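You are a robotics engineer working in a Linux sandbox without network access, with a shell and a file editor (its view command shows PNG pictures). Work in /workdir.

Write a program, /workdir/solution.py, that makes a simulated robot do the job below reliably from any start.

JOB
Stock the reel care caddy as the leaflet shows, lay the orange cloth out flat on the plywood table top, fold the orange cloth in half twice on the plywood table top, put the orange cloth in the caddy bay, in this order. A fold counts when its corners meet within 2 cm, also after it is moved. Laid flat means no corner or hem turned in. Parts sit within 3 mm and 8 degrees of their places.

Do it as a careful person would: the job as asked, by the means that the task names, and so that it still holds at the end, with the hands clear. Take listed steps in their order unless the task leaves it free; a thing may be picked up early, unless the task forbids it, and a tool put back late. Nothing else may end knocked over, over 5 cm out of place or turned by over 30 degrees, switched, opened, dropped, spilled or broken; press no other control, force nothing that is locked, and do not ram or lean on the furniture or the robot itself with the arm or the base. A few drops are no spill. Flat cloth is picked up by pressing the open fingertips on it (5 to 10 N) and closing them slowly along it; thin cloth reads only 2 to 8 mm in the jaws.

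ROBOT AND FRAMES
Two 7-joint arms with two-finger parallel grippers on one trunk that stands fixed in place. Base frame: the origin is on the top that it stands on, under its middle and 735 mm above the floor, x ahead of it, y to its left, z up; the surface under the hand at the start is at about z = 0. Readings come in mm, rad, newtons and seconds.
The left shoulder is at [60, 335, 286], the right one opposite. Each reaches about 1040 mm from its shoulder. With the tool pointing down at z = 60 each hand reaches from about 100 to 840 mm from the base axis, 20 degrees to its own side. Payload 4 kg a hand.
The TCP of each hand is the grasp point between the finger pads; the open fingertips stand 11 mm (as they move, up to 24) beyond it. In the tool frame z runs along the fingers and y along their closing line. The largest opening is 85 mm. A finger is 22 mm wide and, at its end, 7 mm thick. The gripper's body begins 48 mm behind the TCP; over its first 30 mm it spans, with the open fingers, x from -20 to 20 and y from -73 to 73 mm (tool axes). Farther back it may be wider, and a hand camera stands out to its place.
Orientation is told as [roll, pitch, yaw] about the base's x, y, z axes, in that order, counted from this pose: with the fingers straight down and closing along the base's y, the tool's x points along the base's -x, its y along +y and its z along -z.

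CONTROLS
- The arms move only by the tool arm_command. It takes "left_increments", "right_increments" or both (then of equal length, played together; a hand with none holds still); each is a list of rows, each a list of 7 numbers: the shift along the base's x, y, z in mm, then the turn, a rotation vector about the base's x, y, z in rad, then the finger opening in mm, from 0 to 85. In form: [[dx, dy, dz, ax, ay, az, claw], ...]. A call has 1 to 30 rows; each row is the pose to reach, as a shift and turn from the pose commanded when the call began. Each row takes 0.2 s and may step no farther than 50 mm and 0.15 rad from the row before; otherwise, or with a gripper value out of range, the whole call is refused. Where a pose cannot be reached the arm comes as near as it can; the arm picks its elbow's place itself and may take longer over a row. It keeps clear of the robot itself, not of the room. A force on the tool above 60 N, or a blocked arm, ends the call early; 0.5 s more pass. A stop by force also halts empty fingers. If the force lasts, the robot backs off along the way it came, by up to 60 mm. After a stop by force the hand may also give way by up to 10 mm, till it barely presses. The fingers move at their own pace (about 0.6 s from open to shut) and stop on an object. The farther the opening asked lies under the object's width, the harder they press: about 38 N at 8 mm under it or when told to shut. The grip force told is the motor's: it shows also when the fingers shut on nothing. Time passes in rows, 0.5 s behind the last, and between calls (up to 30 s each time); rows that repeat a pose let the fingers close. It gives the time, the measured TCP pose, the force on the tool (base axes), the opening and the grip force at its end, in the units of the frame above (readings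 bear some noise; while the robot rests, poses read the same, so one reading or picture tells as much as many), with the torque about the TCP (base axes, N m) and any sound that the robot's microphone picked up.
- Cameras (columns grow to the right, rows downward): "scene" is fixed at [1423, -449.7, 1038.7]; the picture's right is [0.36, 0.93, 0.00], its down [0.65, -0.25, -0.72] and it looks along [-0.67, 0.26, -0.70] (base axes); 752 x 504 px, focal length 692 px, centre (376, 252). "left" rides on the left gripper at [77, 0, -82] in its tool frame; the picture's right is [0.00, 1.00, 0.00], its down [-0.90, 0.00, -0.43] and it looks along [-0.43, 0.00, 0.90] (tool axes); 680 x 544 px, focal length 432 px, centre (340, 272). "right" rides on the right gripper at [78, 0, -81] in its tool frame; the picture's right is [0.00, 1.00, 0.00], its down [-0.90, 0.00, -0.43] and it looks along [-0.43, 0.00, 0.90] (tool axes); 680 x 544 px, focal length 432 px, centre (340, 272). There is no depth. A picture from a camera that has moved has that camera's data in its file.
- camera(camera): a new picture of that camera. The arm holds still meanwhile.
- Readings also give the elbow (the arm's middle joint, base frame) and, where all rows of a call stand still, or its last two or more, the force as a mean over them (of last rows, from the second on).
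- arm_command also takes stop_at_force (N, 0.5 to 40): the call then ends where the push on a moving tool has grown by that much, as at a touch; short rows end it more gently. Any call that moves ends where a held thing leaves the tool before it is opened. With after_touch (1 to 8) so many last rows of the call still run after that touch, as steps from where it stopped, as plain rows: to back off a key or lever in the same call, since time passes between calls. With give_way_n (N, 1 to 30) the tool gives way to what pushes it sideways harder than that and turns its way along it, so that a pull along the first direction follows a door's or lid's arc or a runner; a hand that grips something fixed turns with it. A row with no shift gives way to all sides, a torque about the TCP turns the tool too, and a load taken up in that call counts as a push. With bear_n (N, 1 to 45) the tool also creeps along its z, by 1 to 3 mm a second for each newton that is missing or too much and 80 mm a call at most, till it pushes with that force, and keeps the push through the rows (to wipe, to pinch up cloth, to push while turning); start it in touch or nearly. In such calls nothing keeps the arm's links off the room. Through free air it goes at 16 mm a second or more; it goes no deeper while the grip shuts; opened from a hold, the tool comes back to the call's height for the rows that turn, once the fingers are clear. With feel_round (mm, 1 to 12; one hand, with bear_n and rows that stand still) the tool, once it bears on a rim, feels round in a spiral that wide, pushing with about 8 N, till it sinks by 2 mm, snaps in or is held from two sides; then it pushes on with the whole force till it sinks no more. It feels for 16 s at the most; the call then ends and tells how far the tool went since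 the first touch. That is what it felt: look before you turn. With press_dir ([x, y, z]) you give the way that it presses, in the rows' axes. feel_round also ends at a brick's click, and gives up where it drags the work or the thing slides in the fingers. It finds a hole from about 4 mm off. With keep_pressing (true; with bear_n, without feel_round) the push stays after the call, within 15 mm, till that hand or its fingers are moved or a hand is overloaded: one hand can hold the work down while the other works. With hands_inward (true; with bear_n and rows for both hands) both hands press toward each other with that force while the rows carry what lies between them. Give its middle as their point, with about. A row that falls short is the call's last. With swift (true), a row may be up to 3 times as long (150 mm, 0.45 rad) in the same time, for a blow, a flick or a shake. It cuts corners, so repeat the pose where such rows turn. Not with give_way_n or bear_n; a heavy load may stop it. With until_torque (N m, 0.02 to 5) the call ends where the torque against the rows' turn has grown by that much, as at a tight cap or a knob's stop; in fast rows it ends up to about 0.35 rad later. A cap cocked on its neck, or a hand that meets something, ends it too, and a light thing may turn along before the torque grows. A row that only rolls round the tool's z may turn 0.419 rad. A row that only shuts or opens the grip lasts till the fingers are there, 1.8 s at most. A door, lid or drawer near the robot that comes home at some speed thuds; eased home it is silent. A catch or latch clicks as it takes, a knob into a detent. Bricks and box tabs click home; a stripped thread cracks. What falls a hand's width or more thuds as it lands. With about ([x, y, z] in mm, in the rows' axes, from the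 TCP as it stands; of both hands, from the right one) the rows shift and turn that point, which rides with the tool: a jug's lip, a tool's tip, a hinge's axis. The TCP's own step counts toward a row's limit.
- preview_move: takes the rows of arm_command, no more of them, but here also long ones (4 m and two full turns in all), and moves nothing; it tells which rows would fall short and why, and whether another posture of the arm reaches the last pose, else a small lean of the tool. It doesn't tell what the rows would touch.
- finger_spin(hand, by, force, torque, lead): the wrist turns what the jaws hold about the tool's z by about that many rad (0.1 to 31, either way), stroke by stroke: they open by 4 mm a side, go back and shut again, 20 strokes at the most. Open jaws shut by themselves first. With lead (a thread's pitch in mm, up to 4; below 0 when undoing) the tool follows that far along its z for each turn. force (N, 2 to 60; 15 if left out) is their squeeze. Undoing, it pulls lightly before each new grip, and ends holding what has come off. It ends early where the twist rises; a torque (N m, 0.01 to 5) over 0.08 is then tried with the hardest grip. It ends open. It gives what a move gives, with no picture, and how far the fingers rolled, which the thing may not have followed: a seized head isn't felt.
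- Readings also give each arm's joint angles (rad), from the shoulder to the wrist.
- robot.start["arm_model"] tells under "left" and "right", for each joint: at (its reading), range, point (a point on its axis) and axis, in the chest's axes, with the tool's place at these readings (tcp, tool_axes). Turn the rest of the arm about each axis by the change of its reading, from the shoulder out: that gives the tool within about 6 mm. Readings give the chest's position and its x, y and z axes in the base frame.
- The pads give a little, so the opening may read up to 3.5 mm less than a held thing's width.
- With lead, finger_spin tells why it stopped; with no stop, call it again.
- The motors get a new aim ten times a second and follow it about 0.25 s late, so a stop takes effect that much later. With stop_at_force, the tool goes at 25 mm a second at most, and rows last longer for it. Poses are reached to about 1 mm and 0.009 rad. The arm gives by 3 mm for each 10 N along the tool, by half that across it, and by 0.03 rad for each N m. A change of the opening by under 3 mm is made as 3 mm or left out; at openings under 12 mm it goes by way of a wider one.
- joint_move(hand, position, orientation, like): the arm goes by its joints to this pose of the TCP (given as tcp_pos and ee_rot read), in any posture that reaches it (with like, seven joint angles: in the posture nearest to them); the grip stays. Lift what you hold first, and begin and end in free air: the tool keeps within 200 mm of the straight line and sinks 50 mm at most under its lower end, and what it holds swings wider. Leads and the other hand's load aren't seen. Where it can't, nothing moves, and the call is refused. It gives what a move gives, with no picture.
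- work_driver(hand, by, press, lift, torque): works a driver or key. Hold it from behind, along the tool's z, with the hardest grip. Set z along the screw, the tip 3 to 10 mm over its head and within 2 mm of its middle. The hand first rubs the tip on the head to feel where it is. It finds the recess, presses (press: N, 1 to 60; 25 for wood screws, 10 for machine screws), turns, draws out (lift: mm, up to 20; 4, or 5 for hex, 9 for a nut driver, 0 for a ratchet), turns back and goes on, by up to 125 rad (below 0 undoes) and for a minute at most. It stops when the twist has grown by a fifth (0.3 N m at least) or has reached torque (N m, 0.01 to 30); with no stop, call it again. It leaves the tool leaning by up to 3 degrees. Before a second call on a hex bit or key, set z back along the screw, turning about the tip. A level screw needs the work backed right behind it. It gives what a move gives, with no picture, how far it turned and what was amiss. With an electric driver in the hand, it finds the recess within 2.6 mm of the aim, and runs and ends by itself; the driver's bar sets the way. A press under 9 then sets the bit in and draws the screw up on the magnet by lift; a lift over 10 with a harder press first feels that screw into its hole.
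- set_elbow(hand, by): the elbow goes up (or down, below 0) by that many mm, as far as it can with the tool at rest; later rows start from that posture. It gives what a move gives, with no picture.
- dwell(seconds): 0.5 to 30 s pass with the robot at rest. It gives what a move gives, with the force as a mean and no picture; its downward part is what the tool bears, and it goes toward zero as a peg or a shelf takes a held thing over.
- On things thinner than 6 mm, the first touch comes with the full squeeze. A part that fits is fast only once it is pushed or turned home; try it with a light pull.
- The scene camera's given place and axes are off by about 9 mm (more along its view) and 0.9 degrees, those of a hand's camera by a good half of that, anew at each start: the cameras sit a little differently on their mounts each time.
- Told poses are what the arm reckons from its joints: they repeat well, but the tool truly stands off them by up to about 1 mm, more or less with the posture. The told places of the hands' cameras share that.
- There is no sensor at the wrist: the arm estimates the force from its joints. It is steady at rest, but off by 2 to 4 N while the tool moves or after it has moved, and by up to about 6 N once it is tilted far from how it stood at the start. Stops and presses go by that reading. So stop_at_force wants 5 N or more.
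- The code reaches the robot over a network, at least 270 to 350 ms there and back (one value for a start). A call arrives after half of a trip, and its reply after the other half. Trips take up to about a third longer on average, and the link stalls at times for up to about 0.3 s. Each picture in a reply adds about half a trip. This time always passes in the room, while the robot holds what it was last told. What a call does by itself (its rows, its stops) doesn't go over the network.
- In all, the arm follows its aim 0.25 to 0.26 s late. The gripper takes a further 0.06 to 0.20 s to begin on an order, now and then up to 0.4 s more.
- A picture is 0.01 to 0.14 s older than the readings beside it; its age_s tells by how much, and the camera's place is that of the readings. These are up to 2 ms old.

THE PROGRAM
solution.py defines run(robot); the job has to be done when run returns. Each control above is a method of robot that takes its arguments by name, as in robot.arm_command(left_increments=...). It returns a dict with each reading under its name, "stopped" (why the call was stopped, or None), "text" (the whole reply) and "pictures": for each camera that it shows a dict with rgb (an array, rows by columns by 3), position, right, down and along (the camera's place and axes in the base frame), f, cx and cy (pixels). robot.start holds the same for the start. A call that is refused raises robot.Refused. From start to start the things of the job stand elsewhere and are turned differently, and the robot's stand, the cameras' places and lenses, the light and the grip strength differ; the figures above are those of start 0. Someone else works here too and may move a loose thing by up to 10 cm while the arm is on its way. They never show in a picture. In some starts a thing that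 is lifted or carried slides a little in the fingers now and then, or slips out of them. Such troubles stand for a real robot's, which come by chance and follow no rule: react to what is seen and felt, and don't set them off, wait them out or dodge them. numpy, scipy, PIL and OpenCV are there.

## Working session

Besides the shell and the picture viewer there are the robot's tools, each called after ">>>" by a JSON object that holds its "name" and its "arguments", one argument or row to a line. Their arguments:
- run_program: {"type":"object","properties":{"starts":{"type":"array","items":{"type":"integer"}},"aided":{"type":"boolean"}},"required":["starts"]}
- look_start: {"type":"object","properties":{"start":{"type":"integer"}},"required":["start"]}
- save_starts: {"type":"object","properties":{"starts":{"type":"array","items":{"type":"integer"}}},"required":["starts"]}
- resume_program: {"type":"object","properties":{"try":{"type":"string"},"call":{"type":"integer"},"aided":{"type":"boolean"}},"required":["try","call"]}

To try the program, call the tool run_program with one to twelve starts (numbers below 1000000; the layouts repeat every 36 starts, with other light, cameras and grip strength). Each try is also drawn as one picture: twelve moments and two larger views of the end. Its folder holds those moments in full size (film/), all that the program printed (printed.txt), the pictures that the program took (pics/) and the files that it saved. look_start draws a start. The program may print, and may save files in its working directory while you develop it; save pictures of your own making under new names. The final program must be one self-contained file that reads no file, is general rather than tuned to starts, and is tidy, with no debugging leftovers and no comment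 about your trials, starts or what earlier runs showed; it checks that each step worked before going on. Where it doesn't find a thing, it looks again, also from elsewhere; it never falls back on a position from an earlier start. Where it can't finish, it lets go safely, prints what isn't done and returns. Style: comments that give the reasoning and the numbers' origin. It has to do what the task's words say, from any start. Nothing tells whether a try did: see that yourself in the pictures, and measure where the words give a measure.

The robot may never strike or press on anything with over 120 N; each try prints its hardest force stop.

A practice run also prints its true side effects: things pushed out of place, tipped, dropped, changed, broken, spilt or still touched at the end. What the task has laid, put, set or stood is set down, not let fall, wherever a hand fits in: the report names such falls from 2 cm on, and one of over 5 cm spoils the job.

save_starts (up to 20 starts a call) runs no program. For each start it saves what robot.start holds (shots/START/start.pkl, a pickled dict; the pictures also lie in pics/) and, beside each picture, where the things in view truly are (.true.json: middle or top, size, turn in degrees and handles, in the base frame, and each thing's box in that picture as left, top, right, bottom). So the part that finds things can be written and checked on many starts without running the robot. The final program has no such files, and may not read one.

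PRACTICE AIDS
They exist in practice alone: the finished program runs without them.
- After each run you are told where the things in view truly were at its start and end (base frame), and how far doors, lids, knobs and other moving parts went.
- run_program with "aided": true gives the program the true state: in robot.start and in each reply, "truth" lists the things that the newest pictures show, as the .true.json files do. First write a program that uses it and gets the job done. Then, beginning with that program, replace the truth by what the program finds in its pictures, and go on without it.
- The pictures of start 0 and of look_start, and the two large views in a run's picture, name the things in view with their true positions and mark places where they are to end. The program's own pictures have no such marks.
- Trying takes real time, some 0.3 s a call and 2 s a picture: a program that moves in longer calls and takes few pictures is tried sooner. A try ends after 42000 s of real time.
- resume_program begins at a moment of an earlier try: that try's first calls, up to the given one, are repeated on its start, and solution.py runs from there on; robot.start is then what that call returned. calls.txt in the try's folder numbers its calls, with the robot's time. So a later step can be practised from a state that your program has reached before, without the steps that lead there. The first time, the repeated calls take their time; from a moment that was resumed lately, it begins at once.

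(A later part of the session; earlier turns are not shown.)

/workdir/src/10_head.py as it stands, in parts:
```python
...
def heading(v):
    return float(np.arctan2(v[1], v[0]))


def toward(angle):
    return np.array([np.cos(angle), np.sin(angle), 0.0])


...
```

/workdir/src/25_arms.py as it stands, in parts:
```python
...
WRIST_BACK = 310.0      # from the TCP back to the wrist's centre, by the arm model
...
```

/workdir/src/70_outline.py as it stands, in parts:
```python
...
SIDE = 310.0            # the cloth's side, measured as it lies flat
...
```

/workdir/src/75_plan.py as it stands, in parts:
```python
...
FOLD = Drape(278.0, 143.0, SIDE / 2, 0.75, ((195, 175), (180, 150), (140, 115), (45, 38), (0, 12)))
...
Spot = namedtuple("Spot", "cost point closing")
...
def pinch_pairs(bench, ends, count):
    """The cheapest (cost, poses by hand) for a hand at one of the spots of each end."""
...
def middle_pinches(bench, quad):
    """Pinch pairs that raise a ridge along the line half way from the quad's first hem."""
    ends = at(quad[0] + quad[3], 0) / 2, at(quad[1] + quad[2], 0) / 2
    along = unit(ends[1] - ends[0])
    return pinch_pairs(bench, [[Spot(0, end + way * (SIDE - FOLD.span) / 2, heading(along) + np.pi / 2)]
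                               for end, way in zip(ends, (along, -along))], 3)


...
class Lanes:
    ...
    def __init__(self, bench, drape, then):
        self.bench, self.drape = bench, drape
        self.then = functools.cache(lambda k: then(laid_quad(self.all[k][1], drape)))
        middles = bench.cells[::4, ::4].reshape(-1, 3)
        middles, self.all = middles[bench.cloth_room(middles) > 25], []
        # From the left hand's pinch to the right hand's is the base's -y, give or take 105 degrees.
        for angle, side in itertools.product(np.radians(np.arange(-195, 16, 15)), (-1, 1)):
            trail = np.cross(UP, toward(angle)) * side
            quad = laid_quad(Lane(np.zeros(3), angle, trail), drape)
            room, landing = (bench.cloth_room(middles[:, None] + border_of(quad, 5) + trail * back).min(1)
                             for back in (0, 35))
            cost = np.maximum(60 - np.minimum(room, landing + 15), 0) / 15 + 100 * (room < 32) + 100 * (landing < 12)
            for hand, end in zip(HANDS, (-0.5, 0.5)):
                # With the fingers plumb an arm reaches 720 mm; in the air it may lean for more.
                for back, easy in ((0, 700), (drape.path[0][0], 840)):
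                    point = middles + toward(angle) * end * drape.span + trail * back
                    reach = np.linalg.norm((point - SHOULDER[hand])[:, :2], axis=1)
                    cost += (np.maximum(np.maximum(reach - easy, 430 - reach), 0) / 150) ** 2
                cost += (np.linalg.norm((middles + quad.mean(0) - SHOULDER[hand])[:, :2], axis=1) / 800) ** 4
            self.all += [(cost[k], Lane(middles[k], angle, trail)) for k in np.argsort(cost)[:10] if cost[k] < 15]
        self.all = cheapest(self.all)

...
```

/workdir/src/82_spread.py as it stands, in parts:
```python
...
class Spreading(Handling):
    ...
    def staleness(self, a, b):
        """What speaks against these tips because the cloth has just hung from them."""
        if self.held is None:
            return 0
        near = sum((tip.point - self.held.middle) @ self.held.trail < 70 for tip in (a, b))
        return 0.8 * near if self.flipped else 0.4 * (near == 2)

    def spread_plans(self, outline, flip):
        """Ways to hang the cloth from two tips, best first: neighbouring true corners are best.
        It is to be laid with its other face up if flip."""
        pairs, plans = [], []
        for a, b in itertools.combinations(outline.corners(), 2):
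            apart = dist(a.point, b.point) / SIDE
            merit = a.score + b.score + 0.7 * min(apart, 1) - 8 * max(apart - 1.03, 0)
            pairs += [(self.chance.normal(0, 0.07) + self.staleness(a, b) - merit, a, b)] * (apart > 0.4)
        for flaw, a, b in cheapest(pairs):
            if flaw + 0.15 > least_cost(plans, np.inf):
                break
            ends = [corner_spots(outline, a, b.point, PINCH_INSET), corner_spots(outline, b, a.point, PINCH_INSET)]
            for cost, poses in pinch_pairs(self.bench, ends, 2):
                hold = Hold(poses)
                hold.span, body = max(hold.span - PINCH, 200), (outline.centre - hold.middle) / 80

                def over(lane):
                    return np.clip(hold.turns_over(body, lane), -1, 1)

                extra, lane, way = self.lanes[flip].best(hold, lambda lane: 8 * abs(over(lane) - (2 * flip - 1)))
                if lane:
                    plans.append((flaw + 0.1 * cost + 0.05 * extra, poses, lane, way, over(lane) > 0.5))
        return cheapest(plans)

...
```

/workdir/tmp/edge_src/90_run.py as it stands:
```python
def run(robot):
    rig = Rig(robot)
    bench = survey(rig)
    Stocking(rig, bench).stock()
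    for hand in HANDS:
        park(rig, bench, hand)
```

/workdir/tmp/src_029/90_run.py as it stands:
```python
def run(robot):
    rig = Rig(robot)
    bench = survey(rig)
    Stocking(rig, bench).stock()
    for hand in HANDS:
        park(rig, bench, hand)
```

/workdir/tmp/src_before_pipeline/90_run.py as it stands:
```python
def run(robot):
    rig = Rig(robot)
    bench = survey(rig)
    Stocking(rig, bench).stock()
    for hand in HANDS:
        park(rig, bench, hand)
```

```bash
cd /workdir; cat src/50_bench.py; cat dev/dry2.py dev/evs.py
```

```text
# --------------------------------------------------------------------------- the bench

# The hand as balls in the tool frame (x, y, z, radius): knuckles, body, camera, wrist.
HAND_BALLS = np.array([[0, 0, -8, 16], [0, 38, -50, 28], [0, -38, -50, 28], [-12, 0, -100, 45],
                       [75, 0, -97, 32], [55, 22, -152, 35], [55, -22, -152, 35],
                       [0, 0, -160, 48], [0, 0, -230, 52], [0, 0, -310, 66]], float)
UPPER_ARM, FOREARM = 421.0, 314.0
LEAFLET_HEIGHT, LEAFLET_SLOPE = 265.0, np.radians(60)
TALLEST = 95.0          # top of the tallest container in the caddy
WALLS = np.array([at(-CADDY_HALF, 0), at(CADDY_HALF, RACK_Z)])
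RACK = np.array([[HOLE_U[0] - 20, HOLE_V - 20, 0], [HOLE_U[-1] + 8, HOLE_V + 20, TALLEST]])
CELL = 5.0
BEND = 1.93             # of the wrist; its joint allows 2.04
TWIST = 2.65            # of the camera from the far side; the last joint allows 3.05


def forearm_of(hand, wrist):
    """From the wrist to the elbow, with the elbow up."""
    span, along = min(dist(wrist, SHOULDER[hand]), LONGEST), unit(wrist - SHOULDER[hand])
    back = (span ** 2 + FOREARM ** 2 - UPPER_ARM ** 2) / (2 * span)
    return unit(UP - along * along[2]) * np.sqrt(max(FOREARM ** 2 - back ** 2, 0)) - along * back


def wrist_bend(hand, pose):
    return np.arccos(np.clip(-unit(forearm_of(hand, wrist_of(pose))) @ axes_of(pose)[:, 2], -1, 1))


def twist(hand, pose):
    return abs(wrap(pose[3] - heading(outward(hand, pose))))


def can_take(hand, pose):
    """Whether the pose is in reach, with the last two joints well off their stops."""
    wrist = wrist_of(pose)
    return bool(SHORTEST <= dist(wrist, SHOULDER[hand]) <= LONGEST + 1
                and np.hypot(*(wrist - SHOULDER[hand])[:2]) > 160
                and np.hypot(*wrist[:2]) > 150                         # off the trunk
                and wrist_bend(hand, pose) < BEND and twist(hand, pose) < TWIST)


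def overlook(hand, spot, height, short=0.13):
    """A pose whose camera sees the spot from that height, as nearly from above as it can."""
    way = outward(hand, at(spot, 0))
    for back in sorted(range(-200, 600, 20), key=lambda b: abs(b - height / 10)):
        # Aiming short by that angle puts the spot in the half of the picture free of fingers.
        pose = pose_at((0, 0, 0), heading(way), way * (CAMERA_PITCH + np.arctan2(back, height) - short))
        pose[:3] = at(spot, height) - back * way - axes_of(pose) @ CAMERA
        wrist = wrist_of(pose)
        # Not over the first joint, nor with the wrist straight: the elbow would swing aside.
        if (SHORTEST + 15 < dist(wrist, SHOULDER[hand]) <= LONGEST and (wrist - SHOULDER[hand]) @ way > 160
                and wrist_bend(hand, pose) > 0.4):
            return pose
    return None


def arm_balls(hand, pose):
    """Centres and radii of balls that enclose the hand and the forearm, out to the elbow."""
    centres = pose[:3] + HAND_BALLS[:, :3] @ axes_of(pose).T
    forearm = centres[-1] + np.outer([0.25, 0.5, 0.75, 1], forearm_of(hand, centres[-1]))
    return np.vstack([centres, forearm]), np.append(HAND_BALLS[:, 3], [55.0] * 4)


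def gap_between(poses):
    """The least distance between the two arms at these poses."""
    def whole_arm(hand):
        centres, radii = arm_balls(hand, poses[hand])
        upper = centres[-1] + np.outer([0.2, 0.4, 0.6, 0.8, 1], SHOULDER[hand] - centres[-1])
        return np.vstack([centres, upper]), np.append(radii, [65.0] * 5)

    (a, ra), (b, rb) = map(whole_arm, HANDS)
    return (np.linalg.norm(a[:, None] - b, axis=2) - ra[:, None] - rb).min()


def outside_box(points, low, high):
    return np.linalg.norm(np.maximum(np.maximum(low - points, points - high), 0), axis=-1)


class Bench:
    """What the pictures have shown of the table: caddy, leaflet and the free top."""

    def __init__(self):
        self.caddy = {}       # by hand: each arm's reckoning is about 1 mm off the other's
        self.white = {}       # by hand: the labels' colour in that camera
        self.cells = grid((500, -100), (750, 850), CELL, 0)
        self.top = np.zeros(self.cells.shape[:2], bool)
        self.room = None      # distance of each cell from the border of the free top
        self.leaflet = None   # its two ends in u and its foot in v
        self.edge = None      # a point on the table's edge in front of the bay, and the way in

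    def frame(self):
        return np.mean(list(self.caddy.values()), 0)

    def add_view(self, hand, view):
        """Plywood and cloth are warmer than the labels; the floor and the leaflet are not."""
        pixels = view.project(self.cells)
        tones = cv2.GaussianBlur(view.sample(view.tones(self.white[hand]), pixels), (0, 0), 1)
        warm = (tones[..., 0] + tones[..., 1] > 0.13) & (tones[..., 2] > -1.3) & view.sees(pixels)
        warm = cv2.morphologyEx(warm.astype(np.uint8), cv2.MORPH_OPEN, np.ones((5, 5), np.uint8))
        labels = cv2.connectedComponents(warm, connectivity=4)[1]
        self.top |= (labels == np.bincount(labels[warm > 0], minlength=1).argmax()) & (warm > 0)
        self.map_room()
        self.find_edge(hand, view)

    def map_room(self):
        local = from_base(self.frame(), self.cells)[..., :2]
        caddy = (np.abs(local) < CADDY_HALF).all(-1)
        free = binary_fill_holes(self.top | caddy) & ~caddy
        self.room = CELL * (distance_transform_edt(free) - distance_transform_edt(~free))
        # The leaflet is what covers the top behind the rack; its ends are sought from outside.
        def first_covered(u, v):
            line = np.column_stack(np.broadcast_arrays(u, v, 0))
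            return line[(self.room_at(to_base(self.frame(), line)) < 0).argmax()]

        foot = min(first_covered(u, np.arange(150, 400, CELL))[1] for u in (-80, -40, 0, 40))
        ends = [first_covered(side * np.arange(400, 0, -CELL), foot + 60)[0] for side in (-1, 1)]
        self.leaflet = (*ends, foot - 15)   # it may stand a little askew

    def find_edge(self, hand, view):
        """Fit a line to the table's edge in front of the bay, if the view shows enough of it."""
        rays = to_base(self.frame(), grid((200, -400), (400, 200), 1, 0).transpose(1, 0, 2)[::10])
        pixels = view.project(rays)
        seen, warm = view.sees(pixels), view.sample(view.tones(self.white[hand]), pixels)[..., :2].sum(-1)
        table = warm[seen & (self.room_at(rays) > 20)]
        if len(table) < 1000:
            return
        # The edge is the steepest rise from the floor to the plywood, where no cloth lies on it.
        plywood = np.percentile(table, 20)
        rise = gaussian_filter1d(np.minimum(warm, plywood), 2, axis=1, order=1)
        rise *= ~maximum_filter1d(~seen | (warm > plywood + 0.4), 25, axis=1)
        marks = rays[np.arange(len(rays)), rise.argmax(1)][rise.max(1) > 0.02]
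        lines = [np.abs(np.cross(marks - a, unit(b - a))[:, 2]) < 1.5
                 for a, b in itertools.combinations(marks[::2], 2)]
        if lines and max(map(np.sum, lines)) > 14:
            middle, along, _ = fit_line(marks[max(lines, key=np.sum)])
            if along @ toward(self.frame()[2]) > 0.8:
                self.edge = middle, np.cross(UP, along)

    def overhang(self, points):
        return (self.edge[0] - points) @ self.edge[1]

    def shift_caddy(self, hand, pose):
        change = pose - self.caddy[hand]
        self.caddy = {hand: old + change for hand, old in self.caddy.items()}

    def check_caddy(self, hand, view):
        """Correct the caddy's pose by a few mm from a close view; False if it isn't there."""
        share, pose, _ = fit_rack(view, self.caddy[hand])
        if share > 0.1:
            self.shift_caddy(hand, pose)
        return share > 0.1

    def follow_caddy(self, hand, view, least=0.4):
        """Find the caddy anew in a view from above: it stands loose, and someone may move it."""
        for half, spread in ((180, 0.05), (300, 0.6)):
            share, pose, _ = refind_rack(view, self.caddy[hand], half, spread)
            if share > least:
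                self.shift_caddy(hand, pose)
                self.map_room()
                return True
        return False

    def room_at(self, points):
        """How far these points lie inside the free top; below zero outside it."""
        index = (np.asarray(points)[..., 1::-1] - self.cells[0, 0, 1::-1]) / CELL
        room = map_coordinates(self.room, index.reshape(-1, 2).T, order=1, mode="nearest")
        return room.reshape(index.shape[:-1])

    def cloth_room(self, points):
        """The same for the cloth, which also keeps off the robot's feet."""
        feet = [np.linalg.norm((points - foot)[..., :2], axis=-1) for foot in SHOULDER.values()]
        return np.minimum.reduce([self.room_at(points), points[..., 0] - 120, *np.subtract(feet, 130)])

    def sliding_room(self, points):
        """The same for cloth that may jut over the front edge."""
        return self.cloth_room(points + np.maximum(self.overhang(points) + 90, 0)[..., None] * self.edge[1])

    def over_tall_things(self, points):
        """Whether cloth that hangs at these points would brush the rack or the leaflet."""
        local = from_base(self.frame(), points) * [1, 1, 0]
        first, last, foot = self.leaflet
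        return min(outside_box(local, *box).min()
                   for box in (RACK, ([first, foot, 0], [last, foot + 250, 0]))) < 10

    def clearance(self, hand, pose, tallest_in_bay=0.0):
        """How far the arm keeps off the caddy, what stands in it and the leaflet."""
        centres, radii = arm_balls(hand, pose)
        local = from_base(self.frame(), centres)
        u, v, z = local.T
        first, last, foot = self.leaflet or (-400, 400, CADDY_HALF[1])
        face = (foot - v) * np.sin(LEAFLET_SLOPE) + z * np.cos(LEAFLET_SLOPE)
        aside = np.maximum(first - u, u - last)
        front = np.maximum(face, z - LEAFLET_HEIGHT)
        leaflet = np.where((aside > 0) & (front > 0), np.hypot(aside, front),
                           np.maximum(aside, front))
        walls = outside_box(local, WALLS[0], at(WALLS[1], max(RACK_Z, tallest_in_bay)))
        return (np.minimum.reduce([leaflet, walls, outside_box(local, *RACK)]) - radii).min()


def route(bench, hand, start, goal, lowest):
    """Up, across and down to the goal, crossing no lower than lowest and clear of the bench."""
    for z in np.arange(lowest, 451, 30):
        ends = [reaching(hand, changed(pose, z=max(pose[2], z))) for pose in (start, goal)]
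        ends[0][3] = ends[1][3] + wrap(ends[0][3] - ends[1][3])
        if all(bench.clearance(hand, pose, TALLEST) > 15 for pose in np.linspace(*ends, 12)[1:-1]):
            break
    return [changed(ends[0], opening=start[6]), ends[1], goal]


def travel(rig, bench, hand, goal, lowest=130.0):
    return rig.go(hand, *route(bench, hand, rig.pose(hand), goal, lowest))


def travel_both(rig, bench, goals, afresh=False):
    """Bring both empty hands to their goals: at once, in turn, or with one parked meanwhile."""
    def ways(plan):
        now = {hand: rig.pose(hand) for hand in HANDS}
        for stage in plan:
            yield {hand: unwound(hand, [now[hand], *(route(bench, hand, now[hand], stage[hand], 130)
                                                     if hand in stage else [now[hand]] * 3)])
                   for hand in HANDS}
            now.update(stage)

    def gap(plan):
        return min(gap_between({hand: way[k] + t * (way[k + 1] - way[k]) for hand, way in stage.items()})
                   for stage in ways(plan) for k in range(3) for t in (0.2, 0.4, 0.6, 0.8))

    for hand in HANDS:   # all plans count on raised elbows
        rig.raise_elbow(hand, arm_balls(hand, rig.pose(hand))[0][-1, 2])
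    in_turn = [[{hand: goals[hand]} for hand in order] for order in (HANDS, HANDS[::-1])]
    plans = [[goals], *in_turn, *([{hand: parking(hand) for hand in plan[1]}, *plan] for plan in in_turn)]
    for stage in list(ways(next((plan for plan in plans if gap(plan) > 5), max(plans[1:], key=gap)))):
        moving = {hand: way[1:] for hand, way in stage.items() if np.ptp(way, axis=0).max() > 0.01}
        if moving:
            rig.move(moving)
    if all(dist(rig.pose(hand)[:3], goals[hand][:3]) < 10 for hand in HANDS):
        return True
    if afresh:
        return False
    unwind_both(rig)   # a joint has met its stop, or one arm the other
    return travel_both(rig, bench, goals, True)


def unwind_both(rig):
    rig.move({hand: [reaching(hand, changed(rig.pose(hand), z=450))] for hand in HANDS})
    for hand in HANDS * 2:
        if dist(rig.pose(hand)[:3], parking(hand)[:3]) > 20 or abs(rig.read[hand + "_joint angles"][2]) > 0.6:
            rig.unwind(hand)


def park(rig, bench, hand):
    if dist(rig.pose(hand)[:3], parking(hand)[:3]) > 20:
        travel(rig, bench, hand, parking(hand))


def above(hand, p, turned=0.0):
    """Fingers down over the point, the camera turned by so much from the far side."""
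    return reaching(hand, pose_at(p, heading(outward(hand, p)) + turned))


def find_caddy(rig, bench, hand):
    """Look over the table, spot by spot, till the rack shows; gives the caddy's rough pose."""
    for spot in ((400, -80), (400, 200), (400, -380), (700, 150), (700, -300)):
        pose = overlook(hand, spot, 560)
        if pose is None:
            continue
        travel(rig, bench, hand, pose) if bench.caddy else rig.go(hand, pose)
        view = rig.look(hand)
        share, caddy, edges = fit_rack(
            view, find_rack(view, spot, 450, np.radians(np.arange(0, 360, 3)))[1], True)
        if share > 0.45:
            return caddy, (view, edges)
    raise Trouble("the caddy wasn't found")


def calibrate(rig, bench, hand):
    """Find the caddy, and from views of its rack the camera's true mount.

    Turning the hand tells the mount's shift from the caddy's, moving it tells their turns apart.
    """
    caddy, overview = find_caddy(rig, bench, hand)
    sightings = [overview]
    for u, z, turned in ((70, 260, -1.2), (0, 320, 0), (-70, 240, 1.2), (-60, 300, 0.6),
                         (60, 260, -0.6), (0, 250, 0)):
        rig.go(hand, above(hand, to_base(caddy, (u, 60, z)), turned))
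        rig.wait(0.5)
        view = rig.look(hand)
        share, _, edges = refind_rack(view, caddy, 180, 0.05, True)
        if share > 0.45:
            sightings.append((view, edges))
        if len(sightings) >= 4:
            pose, mount, misfits = fit_mount(sightings, caddy)
            if max(misfits) < 0.5:   # pixels
                rig.mount[hand], bench.caddy[hand] = mount, pose
                bench.white[hand] = label_white(overview[0].place(mount), pose)
                bench.add_view(hand, overview[0])
                return
            del sightings[int(np.argmax(misfits))]
    raise Trouble(f"the {hand} camera couldn't be calibrated on the caddy")


def nearer_hand(p):
    return min(HANDS, key=lambda hand: dist(p[:2], SHOULDER[hand][:2]))


def other(hand):
    return HANDS[hand == "left"]


def survey(rig):
    """Calibrate both cameras and map the table round the caddy."""
    bench = Bench()
    unwind_both(rig)
    for hand in HANDS:
        calibrate(rig, bench, hand)
        for u, v in itertools.product((-400, 400), (-170, 170)):
            spot = to_base(bench.caddy[hand], (u, v, 0))
            pose = overlook(hand, spot, 600)
            if spot[0] > 250 and nearer_hand(spot) == hand and pose is not None:
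                travel(rig, bench, hand, pose)
                bench.add_view(hand, rig.look(hand))
        park(rig, bench, hand)
    return bench


"""dry2.py start...: the cloth pipeline against a mock robot and a kinematic cloth"""
exec(open('/workdir/dev/mock.py').read())
exec(open('/workdir/dev/maps.py').read().split('\n',1)[1])
exec(open('/workdir/src/90_run.py').read())
_rep=Mock.rep
def rep(s):
    r=_rep(s)
    for h in HANDS: r[h+'_elbow']=[0,0,900]; r[h+'_joint angles']=[0]*7; r[h+'_gripper_width']=max(s.w[h],4.5)
    return r
Mock.rep=rep
G={}
def draw(q,c): poly(G['b'],G['im'],q,c,1)
def timed(owner,name):
    f=owner[name] if isinstance(owner,dict) else getattr(owner,name)
    def g(*a,**k):
        t=time.process_time(); c=G['m'].clock; r=f(*a,**k); print('  %s cpu %.1f sim %.0f'%(name,time.process_time()-t,G['m'].clock-c), '-> None' if r is None and name[0]!='_' else ''); return r
    owner.__setitem__(name,g) if isinstance(owner,dict) else setattr(owner,name,g)
def view_of_(self,spot,height,short=0.2):
    hand=nearer_hand(spot)
    for height in range(height,601,40):
        pose=overlook(hand,spot,height,short)
        if pose is not None and self.bench.clearance(hand,pose)>15 and self.alone(hand,pose): return None
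    print('!! no view of',spot)
Handling.view_of=view_of_
def look(self,height=560):
    ol=polygon(np.array([at(p,2) for p in G['q']])); self.spot=ol.centre; self.view_of(self.spot,height); return ol
Handling.look=look
_ti=Outline.turned_in
def ti(self):
    r=_ti(self)
    if r==[] and G['spreads']<int(os.environ.get('N',1)): return [(self.quad()[0],unit(self.centre-self.quad()[0]),14)]
    return r
Outline.turned_in=ti
rng=np.random.default_rng(int(os.environ.get('SEED',0)))
def jitter(q,mm,rad): c=q.mean(0); return (q-c)@turn(rng.normal(0,rad)).T+c+at(rng.normal(0,mm,2),0)
_lay=Spreading.lay
def lay(self,hold,way,lane):
    _lay(self,hold,way,lane); G['spreads']+=1; q=laid_quad(lane,SPREAD)
    if self.flipped: q[:2]+=lane.trail*45
    G['q']=jitter(q,6,0.04); draw(G['q'],(0,140,255)); print('  laid',lane,self.flipped, 'leans',[p[4:6] for p in hold.poses(*way[-1]).values()])
Spreading.lay=lay
_fp=fold_plan
def fold_plan(*a):
    G['plan']=r=_fp(*a); return r
_pinch=Handling.pinch
def pinch(self,poses,kind=Hold):
    r=_pinch(self,poses,kind); print('  pinch',list(poses.values()))
    if kind is RidgeHold: lane=G['plan'][1]; G['q']=jitter(laid_quad(lane,FOLD),3,0.02); draw(G['q'],(0,160,0)); print('  fold lane',lane)
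    return r
Handling.pinch=pinch
_slide=Handling.slide
def slide(self,jobs):
    r=_slide(self,jobs)
    if r: G['q']=jitter(r[0],2.5,0.03); draw(G['q'],(255,0,255)); print('  slid to',r[0].mean(0),'turn %.2f'%r[1])
    return r
Handling.slide=slide
_sp=slide_plan
def slide_plan(b,jobs):
    r=_sp(b,jobs)
    if r: cv2.polylines(G['im'],[np.array([px(b,p[:3]) for p in r[1]])],False,(255,0,255),1); print('  slide',r[0],len(r[1]),'lean %.2f'%max(np.hypot(*p[4:6]) for p in r[1]))
    return r
_bf=Folding.by_the_faces
def bf(self,quads,then,th):
    r=_bf(self,quads,then,th); q=G['q']
    if r:
        G['q']=rectangle(q[:2].mean(0)+axis_of(q)*SIDE/2,axis_of(q),SIDE/2,SIDE/2) if then is folding_over else to_base(self.bench.frame(),rectangle(at(BAY_MIDDLE-[77,0],0),toward(0),155,155)); draw(G['q'],(255,0,0))
    return r
Folding.by_the_faces=bf
_te=Folding.to_the_edge
def te(self,*a):
    r=_te(self,*a)
    if r: print('  clamp',r[1],'take',r[2][-1],'end',r[3][-1],'loose',self.loose); cv2.polylines(G['im'],[np.array([px(self.bench,p[:3]) for p in r[2]+r[3]+r[4]])],False,(0,0,0),1)
    return r
Folding.to_the_edge=te
_mv=Rig.move
def mv(self,ways,*a,**k):
    for h,w in ways.items():
        for q in w:
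            if not can_take(h,q) and os.environ.get('V'): print('!! cannot take',h,q,sys._getframe(1).f_code.co_name,sys._getframe(2).f_code.co_name)
    return _mv(self,ways,*a,**k)
Rig.move=mv
for o,n in ((Folding,'__init__'),(Spreading,'spread_plans'),(Spreading,'drag'),(Spreading,'tidy'),(Folding,'first_fold'),(Folding,'second_fold'),(Folding,'stow'),(globals(),'fold_places'),(globals(),'fold_plan'),(globals(),'edge_places')): timed(o,n)
PATIENCE=900; ims=[]
for s in sys.argv[1:]:
    d='runs/009_start'+s; mount,b=state_of(d); b.edge=None; print('==',s,b.frame())
    b.edge=to_base(b.frame(),(200,-400,0)),toward(b.frame()[2]+np.pi/2)
    G.update(spreads=0,b=b,im=canvas(b),m=Mock()); rig=Rig(G['m'])
    t=[x for x in pic_of(sorted(glob.glob(d+'/c*.pkl'))[-1])['truth'] if x['name']=='orange cloth']
    c=to_base(b.frame(),(370,-60,0)); G['q']=jitter(rectangle(c-toward(0)*110,toward(0),220,270),30,1.0); draw(G['q'],(80,80,80))
    steps=list(STEPS)
    try: put_cloth_away(rig,b,steps)
    except Trouble as e: print('TROUBLE',e)
    print('steps left',steps,'clock %.0f'%G['m'].clock,'calls',G['m'].n); ims.append(G['im'])
show(ims)
import sys,json,glob,numpy as np
def gaps(o): o=np.array(o); D=np.linalg.norm(o[:,None]-o,axis=2); return sorted(int(D[i,j]) for i in range(4) for j in range(i))
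def show(d):
    print('==',d[14:]); line=[]
    for l in open(d+'/log.txt'):
        s=None
        if l.startswith('EV '):
            e=json.loads(l[3:]); k=e['kind']; s='%d#%d %s'%(e['t'],e['n'],k); o=e.get('own')
            if k=='look':
                s='#%d %.2f'%(e['n'],e['open'] if o else e['area'])
                if '-v' in sys.argv and o: o=np.array(o); s+=' a%.2f %s z%s'%(e['area'],[int(np.linalg.norm(o[i]-o[i-1])) for i in range(4)],o[:,2].astype(int).tolist())
            elif k=='tidied': s+=' %s'%e['says']+(' %s z%s'%(gaps(o)[:4],np.array(o)[:,2].astype(int).tolist()) if o else '')
            elif k=='folded': s+=' %s ex%s'%(e['ok'],np.round(e['excess']).astype(int).tolist())+(' GAPS%s'%gaps(o)[:2 if e['L']>200 else 6] if o else '')
            elif k=='landed': s+=' %s lane%s'%(e['hem'],e['lane'])+(' true%s'%[p for p in o if p[2]<40] if o else '')
            elif k=='stowed': s+=' %s'%e['ok']
            elif 'ok' in e: s+=' %s'%e['ok']
        elif l.startswith('NOTE'): s=l.rstrip().replace('array','').replace('np.float64','').replace('  ',' ')[5:190] if '-v' in sys.argv else (l.split()[1] if l.split()[1] in('spread','sweep','slid','drag') else None)
        elif 'Trouble' in l[:25] or 'Error' in l[:25] or 'REFUSED' in l or ('STOP' in l and 'changed by as much as was asked;' not in l) or 'TXT' in l: s='!!'+(l.split()[0]+' '+l[max(l.find('STOP'),l.find('TXT')):] if l.startswith('  #') and 'REFUSED' not in l else l).strip()[:150]
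        if s: line.append(s)
    print(('\n' if '-v' in sys.argv else ' | ').join(line))
for a in sys.argv[1:]:
    if a[0]!='-':
        for d in sorted(glob.glob('/workdir/runs/'+a),key=lambda d:int(d.split('start')[-1])): show(d)
```

```bash
cd /workdir; cat dev/mock.py | head -60; ls runs | sed 's/_start.*//' | sort | uniq -c | tail -20; ls runs | grep ^009; time N=3 V=1 python3 dev/dry2.py 6
```

```text
exec(open('/workdir/dev/load.py').read())
class Mock:
    class Refused(Exception): pass
    def __init__(s):
        s.st = {}; s.clock = 0; s.n = 0; s.p = {h: parking(h)[:3].copy() for h in HANDS}; s.R = {h: axes_of(parking(h)) for h in HANDS}; s.w = dict.fromkeys(HANDS, 85.0); s.start = s.rep(); s.worst = []
    def rep(s):
        r = dict(stopped=None, clock=s.clock)
        for h in HANDS:
            r[h + '_tcp_pos'] = s.p[h].copy(); r[h + '_ee_rot'] = Rot.from_matrix(s.R[h] @ DOWN_AXES).as_euler('xyz'); r[h + '_gripper_width'] = max(s.w[h], 3); r[h + '_force'] = np.array([0, -3 * (1 if h == 'left' else -1), 0.]); r[h + '_grip_force'] = 30
        return r
    def arm_command(s, **k):
        s.n += 1; n = 0
        for h in HANDS:
            rows = k.get(h + '_increments')
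            if rows:
                rows = np.array(rows); n = len(rows); assert n <= 30
                prev = np.zeros(7)
                for r in rows:
                    assert dist(r[:3], prev[:3]) <= 50, (r, prev); assert (Rot.from_rotvec(r[3:6]) * Rot.from_rotvec(prev[3:6]).inv()).magnitude() <= 0.15, (r, prev); assert 0 <= r[6] <= 85; prev = r
                if 'stop_at_force' in k and len(k) > 2: rows = rows[:max(1, n // 3)]
                s.p[h] = s.p[h] + rows[-1][:3]; s.R[h] = Rot.from_rotvec(rows[-1][3:6]).as_matrix() @ s.R[h]; s.w[h] = rows[-1][6]
        s.clock += 0.2 * n + 0.9; return s.rep()
    def dwell(s, seconds): s.clock += seconds + 0.4; return s.rep()
def polygon(q):
    cells = grid(np.mean(q, 0), (400, 400), 1.0, 2.0); m = np.zeros(cells.shape[:2], np.uint8); cv2.fillPoly(m, [np.round(np.array(q)[:, :2] - cells[0, 0, :2]).astype(np.int32)], 1); return Outline(cells, m > 0, True)
      1 031
      1 032
     12 033
      1 034
      1 035
      1 036
      1 037
      1 038
      1 039
      1 040
      1 041
      1 042
      1 043
      1 044
      1 045
     12 046
      1 047
      1 048
      1 049
      1 050
009_start0
009_start1
009_start15
009_start2
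009_start24
009_start3
009_start31
009_start33
009_start4
009_start5
009_start6
009_start7
== 6 [445.13  -2.75  -0.  ]
  edge_places cpu 0.3 sim 0 
  __init__ cpu 0.8 sim 0 
  tidy cpu 0.0 sim 0 
  spread_plans cpu 1.4 sim 0 
!! cannot take left [703.4   28.48  30.     0.12   0.     0.     8.  ] bear pinch
!! cannot take left [703.89  24.52  30.     0.12   0.     0.     0.  ] bear pinch
!! cannot take left [703.89  24.52  30.     0.12   0.     0.     0.  ] bear pinch
!! cannot take left [703.89  24.52  30.     0.12   0.     0.     0.  ] bear pinch
!! cannot take left [703.89  24.52  42.     0.12   0.     0.     0.  ] pinch pinch
  pinch [array([701.42,  44.36,  22.92,   0.12,   0.  ,   0.  ,  40.  ]), array([ 727.71, -160.75,   22.92,    0.12,    0.  ,    0.  ,   40.  ])]
  laid Lane(middle=array([650., -70.,   0.]), heading=np.float64(-1.5707963267948966), trail=array([ 1.,  0., -0.])) False leans [array([0., 0.]), array([0., 0.])]
  tidy cpu 0.3 sim 16 
  spread_plans cpu 5.8 sim 0 
!! cannot take right [666.41  77.15  30.05  -1.57   0.     0.12  32.  ] bear pinch
!! cannot take right [670.4   77.15  30.71  -1.57   0.     0.12  24.  ] bear pinch
!! cannot take right [674.4   77.15  31.08  -1.57   0.     0.12  16.  ] bear pinch
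!! cannot take right [678.4   77.15  31.16  -1.57   0.     0.12   8.  ] bear pinch
!! cannot take right [682.39  77.15  31.16  -1.57   0.     0.12   0.  ] bear pinch
!! cannot take right [682.39  77.15  31.16  -1.57   0.     0.12   0.  ] bear pinch
!! cannot take right [682.39  77.15  31.16  -1.57   0.     0.12   0.  ] bear pinch
!! cannot take right [682.39  77.15  43.16  -1.57   0.     0.12   0.  ] pinch pinch
  pinch [array([901.88,  67.85,  24.65,  -0.79,   0.52,  -0.52,  40.  ]), array([662.41,  77.15,  24.1 ,  -1.57,   0.  ,   0.12,  40.  ])]
  laid Lane(middle=array([950., -90.,   0.]), heading=np.float64(-1.5707963267948966), trail=array([-1., -0.,  0.])) True leans [array([ 0.76, -0.24]), array([0.65, 0.08])]
NOTE slip 0
  tidy cpu 0.0 sim 0 
  spread_plans cpu 0.1 sim 0 
  pinch [array([667.31,  21.89,  22.92,   0.06,   0.  ,   0.  ,  40.  ]), array([ 679.92, -224.57,   22.92,    0.06,    0.  ,    0.  ,   40.  ])]
  laid Lane(middle=array([650., -70.,   0.]), heading=np.float64(-1.5707963267948966), trail=array([ 1.,  0., -0.])) False leans [array([0., 0.]), array([0., 0.])]
  tidy cpu 0.0 sim 0 
  fold_plan cpu 0.3 sim 0 
  pinch [array([637.14, -62.09,  24.65,  -0.05,   0.73,  -0.04,  40.  ]), array([915.18, -76.37,  24.65,  -0.05,   0.73,  -0.04,  40.  ])]
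  fold lane Lane(middle=array([ 810., -110.,    0.]), heading=np.float64(-1.5707963267948966), trail=array([-1., -0.,  0.]))
!! cannot take right [ 620.74 -239.09  212.47   -1.47   -0.2    -0.74    0.  ] follow carry
  first_fold cpu 0.5 sim 44 
  slide right 12 lean 0.00
  slid to [ 744.64 -263.8     0.  ] turn 0.05
  clamp right take [ 715.34 -431.41    6.41   -0.42    0.69    1.2    50.  ] end [ 722.48 -106.81   29.23    0.16    0.51   -0.65    0.  ] loose [-1.   -0.05  0.  ]
  second_fold cpu 0.3 sim 40 
  edge_places cpu 0.8 sim 0 
  slide right 22 lean 0.00
  slid to [ 604.5  -341.04    0.  ] turn 1.59
  clamp right take [ 589.31 -431.03    6.84   -0.19    0.32    1.33   50.  ] end [531.58 -47.71  38.08   1.49  -0.6    0.26   0.  ] loose [-0.94 -1.01  0.  ]
  stow cpu 1.2 sim 59 
steps left [] clock 292 calls 87
real	0m11.769s
user	0m11.797s
sys	0m0.152s
```

```bash
cd /workdir; python3 - <<'E'
import re
p='src/75_plan.py'; s=open(p).read()
s=s.replace('''    return pinch_pairs(bench, [[Spot(0, end + way * (SIDE - FOLD.span) / 2, heading(along) + np.pi / 2)]
                               for end, way in zip(ends, (along, -along))], 3)''','''    # A pinch that is turned a little can lean toward its shoulder, and so reaches farther.
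    return pinch_pairs(bench, [
        [Spot(20 * turned ** 2, end + way * (SIDE - FOLD.span) / 2, heading(along) + np.pi / 2 + turned)
         for turned in np.radians([0, -6, 6, -12, 12])] for end, way in zip(ends, (along, -along))], 2)''')
s=s.replace('''                    point = middles + toward(angle) * end * drape.span + trail * back
''','''                    point = middles + toward(angle) * end * drape.span + trail * (back - WRIST_BACK * np.sin(drape.nod))
''')
open(p,'w').write(s)
p='src/82_spread.py'; s=open(p).read()
s=s.replace("self.staleness(a, b) - merit","self.staleness(a, b) * (not flip) - merit")
open(p,'w').write(s)
E
N=3 python3 dev/dry2.py 6 5 1 31 2>&1 | cut -c1-230
```

```text
== 6 [445.13  -2.75  -0.  ]
  edge_places cpu 0.2 sim 0 
  __init__ cpu 0.7 sim 0 
  tidy cpu 0.0 sim 0 
  spread_plans cpu 1.2 sim 0 
  pinch [array([701.42,  44.36,  22.92,   0.12,   0.  ,   0.  ,  40.  ]), array([ 727.71, -160.75,   22.92,    0.12,    0.  ,    0.  ,   40.  ])]
  laid Lane(middle=array([650., -70.,   0.]), heading=np.float64(-1.5707963267948966), trail=array([ 1.,  0., -0.])) False leans [array([0., 0.]), array([0., 0.])]
  tidy cpu 0.2 sim 16 
  spread_plans cpu 5.1 sim 0 
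  pinch [array([643.41,  54.62,  22.92,  -0.  ,   0.  ,   0.  ,  40.  ]), array([ 645.2 , -191.98,   22.92,   -0.  ,    0.  ,    0.  ,   40.  ])]
  laid Lane(middle=array([950., -90.,   0.]), heading=np.float64(-1.5707963267948966), trail=array([-1., -0.,  0.])) True leans [array([ 0.76, -0.25]), array([0.65, 0.08])]
NOTE slip 0
  tidy cpu 0.0 sim 0 
  spread_plans cpu 0.1 sim 0 
  pinch [array([667.31,  21.89,  22.92,   0.06,   0.  ,   0.  ,  40.  ]), array([ 679.92, -224.57,   22.92,    0.06,    0.  ,    0.  ,   40.  ])]
  laid Lane(middle=array([650., -70.,   0.]), heading=np.float64(-1.5707963267948966), trail=array([ 1.,  0., -0.])) False leans [array([0., 0.]), array([0., 0.])]
  tidy cpu 0.0 sim 0 
  fold_plan cpu 0.9 sim 0 
  pinch [array([792.29,  76.39,  25.27,  -1.41,   0.1 ,  -0.6 ,  40.  ]), array([ 779.39, -206.84,   24.93,    1.41,    0.04,    0.24,   40.  ])]
  fold lane Lane(middle=array([790., -70.,   0.]), heading=np.float64(-1.5707963267948966), trail=array([-1., -0.,  0.]))
  first_fold cpu 1.1 sim 39 
  slide right 15 lean 0.00
  slid to [ 684.64 -263.69    0.  ] turn 0.05
  clamp right take [ 660.81 -430.97    6.84   -0.22    0.37    1.32   50.  ] end [ 667.91 -107.98   30.84    0.07    0.25   -0.69    0.  ] loose [-1.   -0.05  0.  ]
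  second_fold cpu 0.3 sim 43 
  edge_places cpu 0.8 sim 0 
  slide right 22 lean 0.00
  slid to [ 604.5  -341.04    0.  ] turn 1.59
  clamp right take [ 589.31 -431.03    6.84   -0.19    0.32    1.33   50.  ] end [531.58 -47.71  38.08   1.49  -0.6    0.26   0.  ] loose [-0.94 -1.01  0.  ]
  stow cpu 1.1 sim 59 
steps left [] clock 284 calls 86
== 5 [394.27  -2.53   0.  ]
  edge_places cpu 0.3 sim 0 
  __init__ cpu 0.7 sim 0 
  tidy cpu 0.0 sim 0 
  spread_plans cpu 0.6 sim 0 
  pinch [array([640.47,  52.63,  22.92,  -0.21,   0.  ,   0.  ,  40.  ]), array([608.14, -99.66,  22.92,  -0.21,   0.  ,   0.  ,  40.  ])]
  laid Lane(middle=array([610., -30.,   0.]), heading=np.float64(-1.5707963267948966), trail=array([ 1.,  0., -0.])) False leans [array([0., 0.]), array([0., 0.])]
  tidy cpu 0.2 sim 15 
  spread_plans cpu 4.3 sim 0 
  pinch [array([604.07,  82.61,  22.92,   0.04,   0.  ,   0.  ,  40.  ]), array([ 612.67, -162.34,   22.92,    0.04,    0.  ,    0.  ,   40.  ])]
  laid Lane(middle=array([910., -30.,   0.]), heading=np.float64(-1.5707963267948966), trail=array([-1., -0.,  0.])) True leans [array([ 0.58, -0.16]), array([0.54, 0.11])]
NOTE slip 0
  tidy cpu 0.0 sim 0 
  spread_plans cpu 0.1 sim 0 
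  pinch [array([629.03,  99.46,  22.92,  -0.04,   0.  ,   0.  ,  40.  ]), array([ 620.67, -147.25,   22.92,   -0.04,    0.  ,    0.  ,   40.  ])]
  laid Lane(middle=array([610., -30.,   0.]), heading=np.float64(-1.5707963267948966), trail=array([ 1.,  0., -0.])) False leans [array([0., 0.]), array([0., 0.])]
  tidy cpu 0.0 sim 0 
  fold_plan cpu 0.3 sim 0 
  pinch [array([754.29, 106.1 ,  24.93,  -1.51,   0.02,  -0.24,  40.  ]), array([ 743.33, -169.97,   22.92,    1.53,    0.  ,    0.  ,   40.  ])]
  fold lane Lane(middle=array([630., -70.,   0.]), heading=np.float64(-1.8325957145940461), trail=array([ 0.97, -0.26,  0.  ]))
  first_fold cpu 0.4 sim 40 
  slide right 14 lean 0.00
  slid to [ 694.84 -262.36    0.  ] turn 0.25
  clamp right take [ 696.21 -430.06    6.66   -0.31    0.52    1.27   50.  ] end [ 701.43 -101.39   30.16    0.12    0.39   -0.67    0.  ] loose [ 1.   -0.01  0.  ]
  second_fold cpu 0.3 sim 43 
  edge_places cpu 0.5 sim 0 
  slide right 22 lean 0.00
  slid to [ 695.01 -339.86    0.  ] turn -1.55
  slide right 7 lean 0.00
  slid to [ 615.01 -340.04    0.  ] turn -0.04
  clamp right take [ 628.21 -430.18    6.84   -0.15    0.28    1.34   50.  ] end [482.68 -21.14  38.08   1.5   -0.6    0.26   0.  ] loose [ 0.97 -1.02  0.  ]
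  stow cpu 1.0 sim 74 
steps left [] clock 300 calls 92
== 1 [ 313.51 -102.84   -0.79]
  edge_places cpu 0.2 sim 0 
  __init__ cpu 0.6 sim 0 
  tidy cpu 0.0 sim 0 
  spread_plans cpu 0.3 sim 0 
  pinch [array([ 517.05, -223.35,   24.1 ,   -0.31,    0.12,   -0.04,   40.  ]), array([ 452.59, -411.73,   22.92,   -0.31,    0.  ,    0.  ,   40.  ])]
  laid Lane(middle=array([ 370., -510.,    0.]), heading=np.float64(-1.0471975511965976), trail=array([ 0.87,  0.5 , -0.  ])) False leans [array([ 0.08, -0.24]), array([0., 0.])]
  tidy cpu 0.2 sim 14 
  spread_plans cpu 2.9 sim 0 
  pinch [array([ 535.35, -259.33,   25.52,    0.21,    0.48,    0.1 ,   40.  ]), array([ 686.65, -458.66,   22.92,    0.6 ,    0.  ,    0.  ,   40.  ])]
  laid Lane(middle=array([ 450., -550.,    0.]), heading=np.float64(-0.5235987755982988), trail=array([ 0.5 ,  0.87, -0.  ])) True leans [array([-0.07, -0.4 ]), array([0.12, 0.21])]
NOTE slip 0
  tidy cpu 0.0 sim 0 
  spread_plans cpu 0.1 sim 0 
  pinch [array([ 490.37, -240.16,   24.1 ,   -2.14,   -0.07,   -0.1 ,   40.  ]), array([ 700.16, -369.7 ,   22.92,    1.  ,    0.  ,    0.  ,   40.  ])]
  laid Lane(middle=array([ 650., -270.,    0.]), heading=np.float64(-0.7853981633974483), trail=array([-0.71, -0.71,  0.  ])) False leans [array([0., 0.]), array([ 0.1 , -0.01])]
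  tidy cpu 0.0 sim 0 
  fold_plan cpu 1.0 sim 0 
  pinch [array([ 462.47, -265.9 ,   24.1 ,   -0.84,    0.08,   -0.09,   40.  ]), array([ 646.65, -469.55,   22.92,   -0.84,    0.  ,    0.  ,   40.  ])]
  fold lane Lane(middle=array([ 530., -370.,    0.]), heading=np.float64(-0.2617993877991494), trail=array([-0.26, -0.97,  0.  ]))
  first_fold cpu 1.2 sim 40 
  slide right 18 lean 0.00
  slid to [ 440.58 -598.13    0.  ] turn 1.03
  clamp right take [ 324.92 -718.09    6.95   -0.9     1.09    0.82   50.  ] end [ 556.61 -491.57   31.25   -0.75   -0.4    -0.58    0.  ] loose [ 0.7  -0.72  0.  ]
  second_fold cpu 0.3 sim 45 
  edge_places cpu 0.3 sim 0 
  slide right 22 lean 0.00
  slid to [ 385.79 -652.95    0.  ] turn -1.56
  clamp right take [ 329.51 -722.65    6.95   -0.9     1.09    0.82   50.  ] end [ 363.21 -175.02   38.51    0.75   -0.34    0.52    0.  ] loose [ 0.01 -1.4   0.  ]
  stow cpu 0.6 sim 60 
steps left [] clock 304 calls 93
== 31 [ 276.51 -209.03   -0.79]
  edge_places cpu 0.3 sim 0 
  __init__ cpu 0.7 sim 0 
  tidy cpu 0.0 sim 0 
  spread_plans cpu 3.0 sim 0 
  pinch [array([ 414.97, -414.73,   25.27,   -0.38,    0.57,   -0.23,   40.  ]), array([ 413.3 , -573.89,   22.92,    0.01,    0.  ,    0.  ,   40.  ])]
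  laid Lane(middle=array([ 450., -530.,    0.]), heading=np.float64(-0.7853981633974483), trail=array([ 0.71,  0.71, -0.  ])) False leans [array([ 0.19, -0.46]), array([0., 0.])]
  tidy cpu 0.2 sim 14 
  spread_plans cpu 3.6 sim 0 
  pinch [array([ 551.73, -240.51,   24.93,   -0.87,    0.16,   -0.19,   40.  ]), array([ 359.29, -399.61,   22.92,   -0.87,    0.  ,    0.  ,   40.  ])]
  laid Lane(middle=array([ 650., -330.,    0.]), heading=np.float64(-0.7853981633974483), trail=array([-0.71, -0.71,  0.  ])) True leans [array([0., 0.]), array([ 0.15, -0.03])]
NOTE slip 0
  tidy cpu 0.0 sim 0 
  spread_plans cpu 0.1 sim 0 
  pinch [array([ 368.93, -424.83,   25.27,   -1.92,   -0.21,   -0.57,   40.  ]), array([ 535.16, -601.68,   22.92,    0.83,    0.  ,    0.  ,   40.  ])]
  laid Lane(middle=array([ 450., -530.,    0.]), heading=np.float64(-0.7853981633974483), trail=array([ 0.71,  0.71, -0.  ])) False leans [array([ 0.01, -0.25]), array([0.06, 0.06])]
  tidy cpu 0.0 sim 0 
  fold_plan cpu 0.7 sim 0 
  pinch [array([ 453.53, -323.25,   24.93,   -0.84,    0.16,   -0.18,   40.  ]), array([ 637.83, -529.  ,   22.92,   -0.84,    0.  ,    0.  ,   40.  ])]
  fold lane Lane(middle=array([ 530., -450.,    0.]), heading=np.float64(-0.5235987755982988), trail=array([-0.5 , -0.87,  0.  ]))
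  first_fold cpu 0.9 sim 40 
  slide right 21 lean 0.00
  slid to [ 361.08 -661.92    0.  ] turn 1.31
  clamp right take [ 244.4  -782.4     6.66   -1.1     1.27    0.53   50.  ] end [ 474.41 -560.52   30.16   -0.67   -0.2    -0.75    0.  ] loose [ 0.71 -0.71  0.  ]
  second_fold cpu 0.3 sim 46 
  edge_places cpu 2.1 sim 0 
  slide right 22 lean 0.00
  slid to [ 292.14 -702.59    0.  ] turn -1.55
  clamp right take [ 231.51 -768.83    6.84   -1.02    1.2     0.66   50.  ] end [ 327.35 -286.45   36.84    0.7    -0.3     0.67    0.  ] loose [ 0.03 -1.41  0.  ]
  stow cpu 2.5 sim 60 
steps left [] clock 311 calls 94
```

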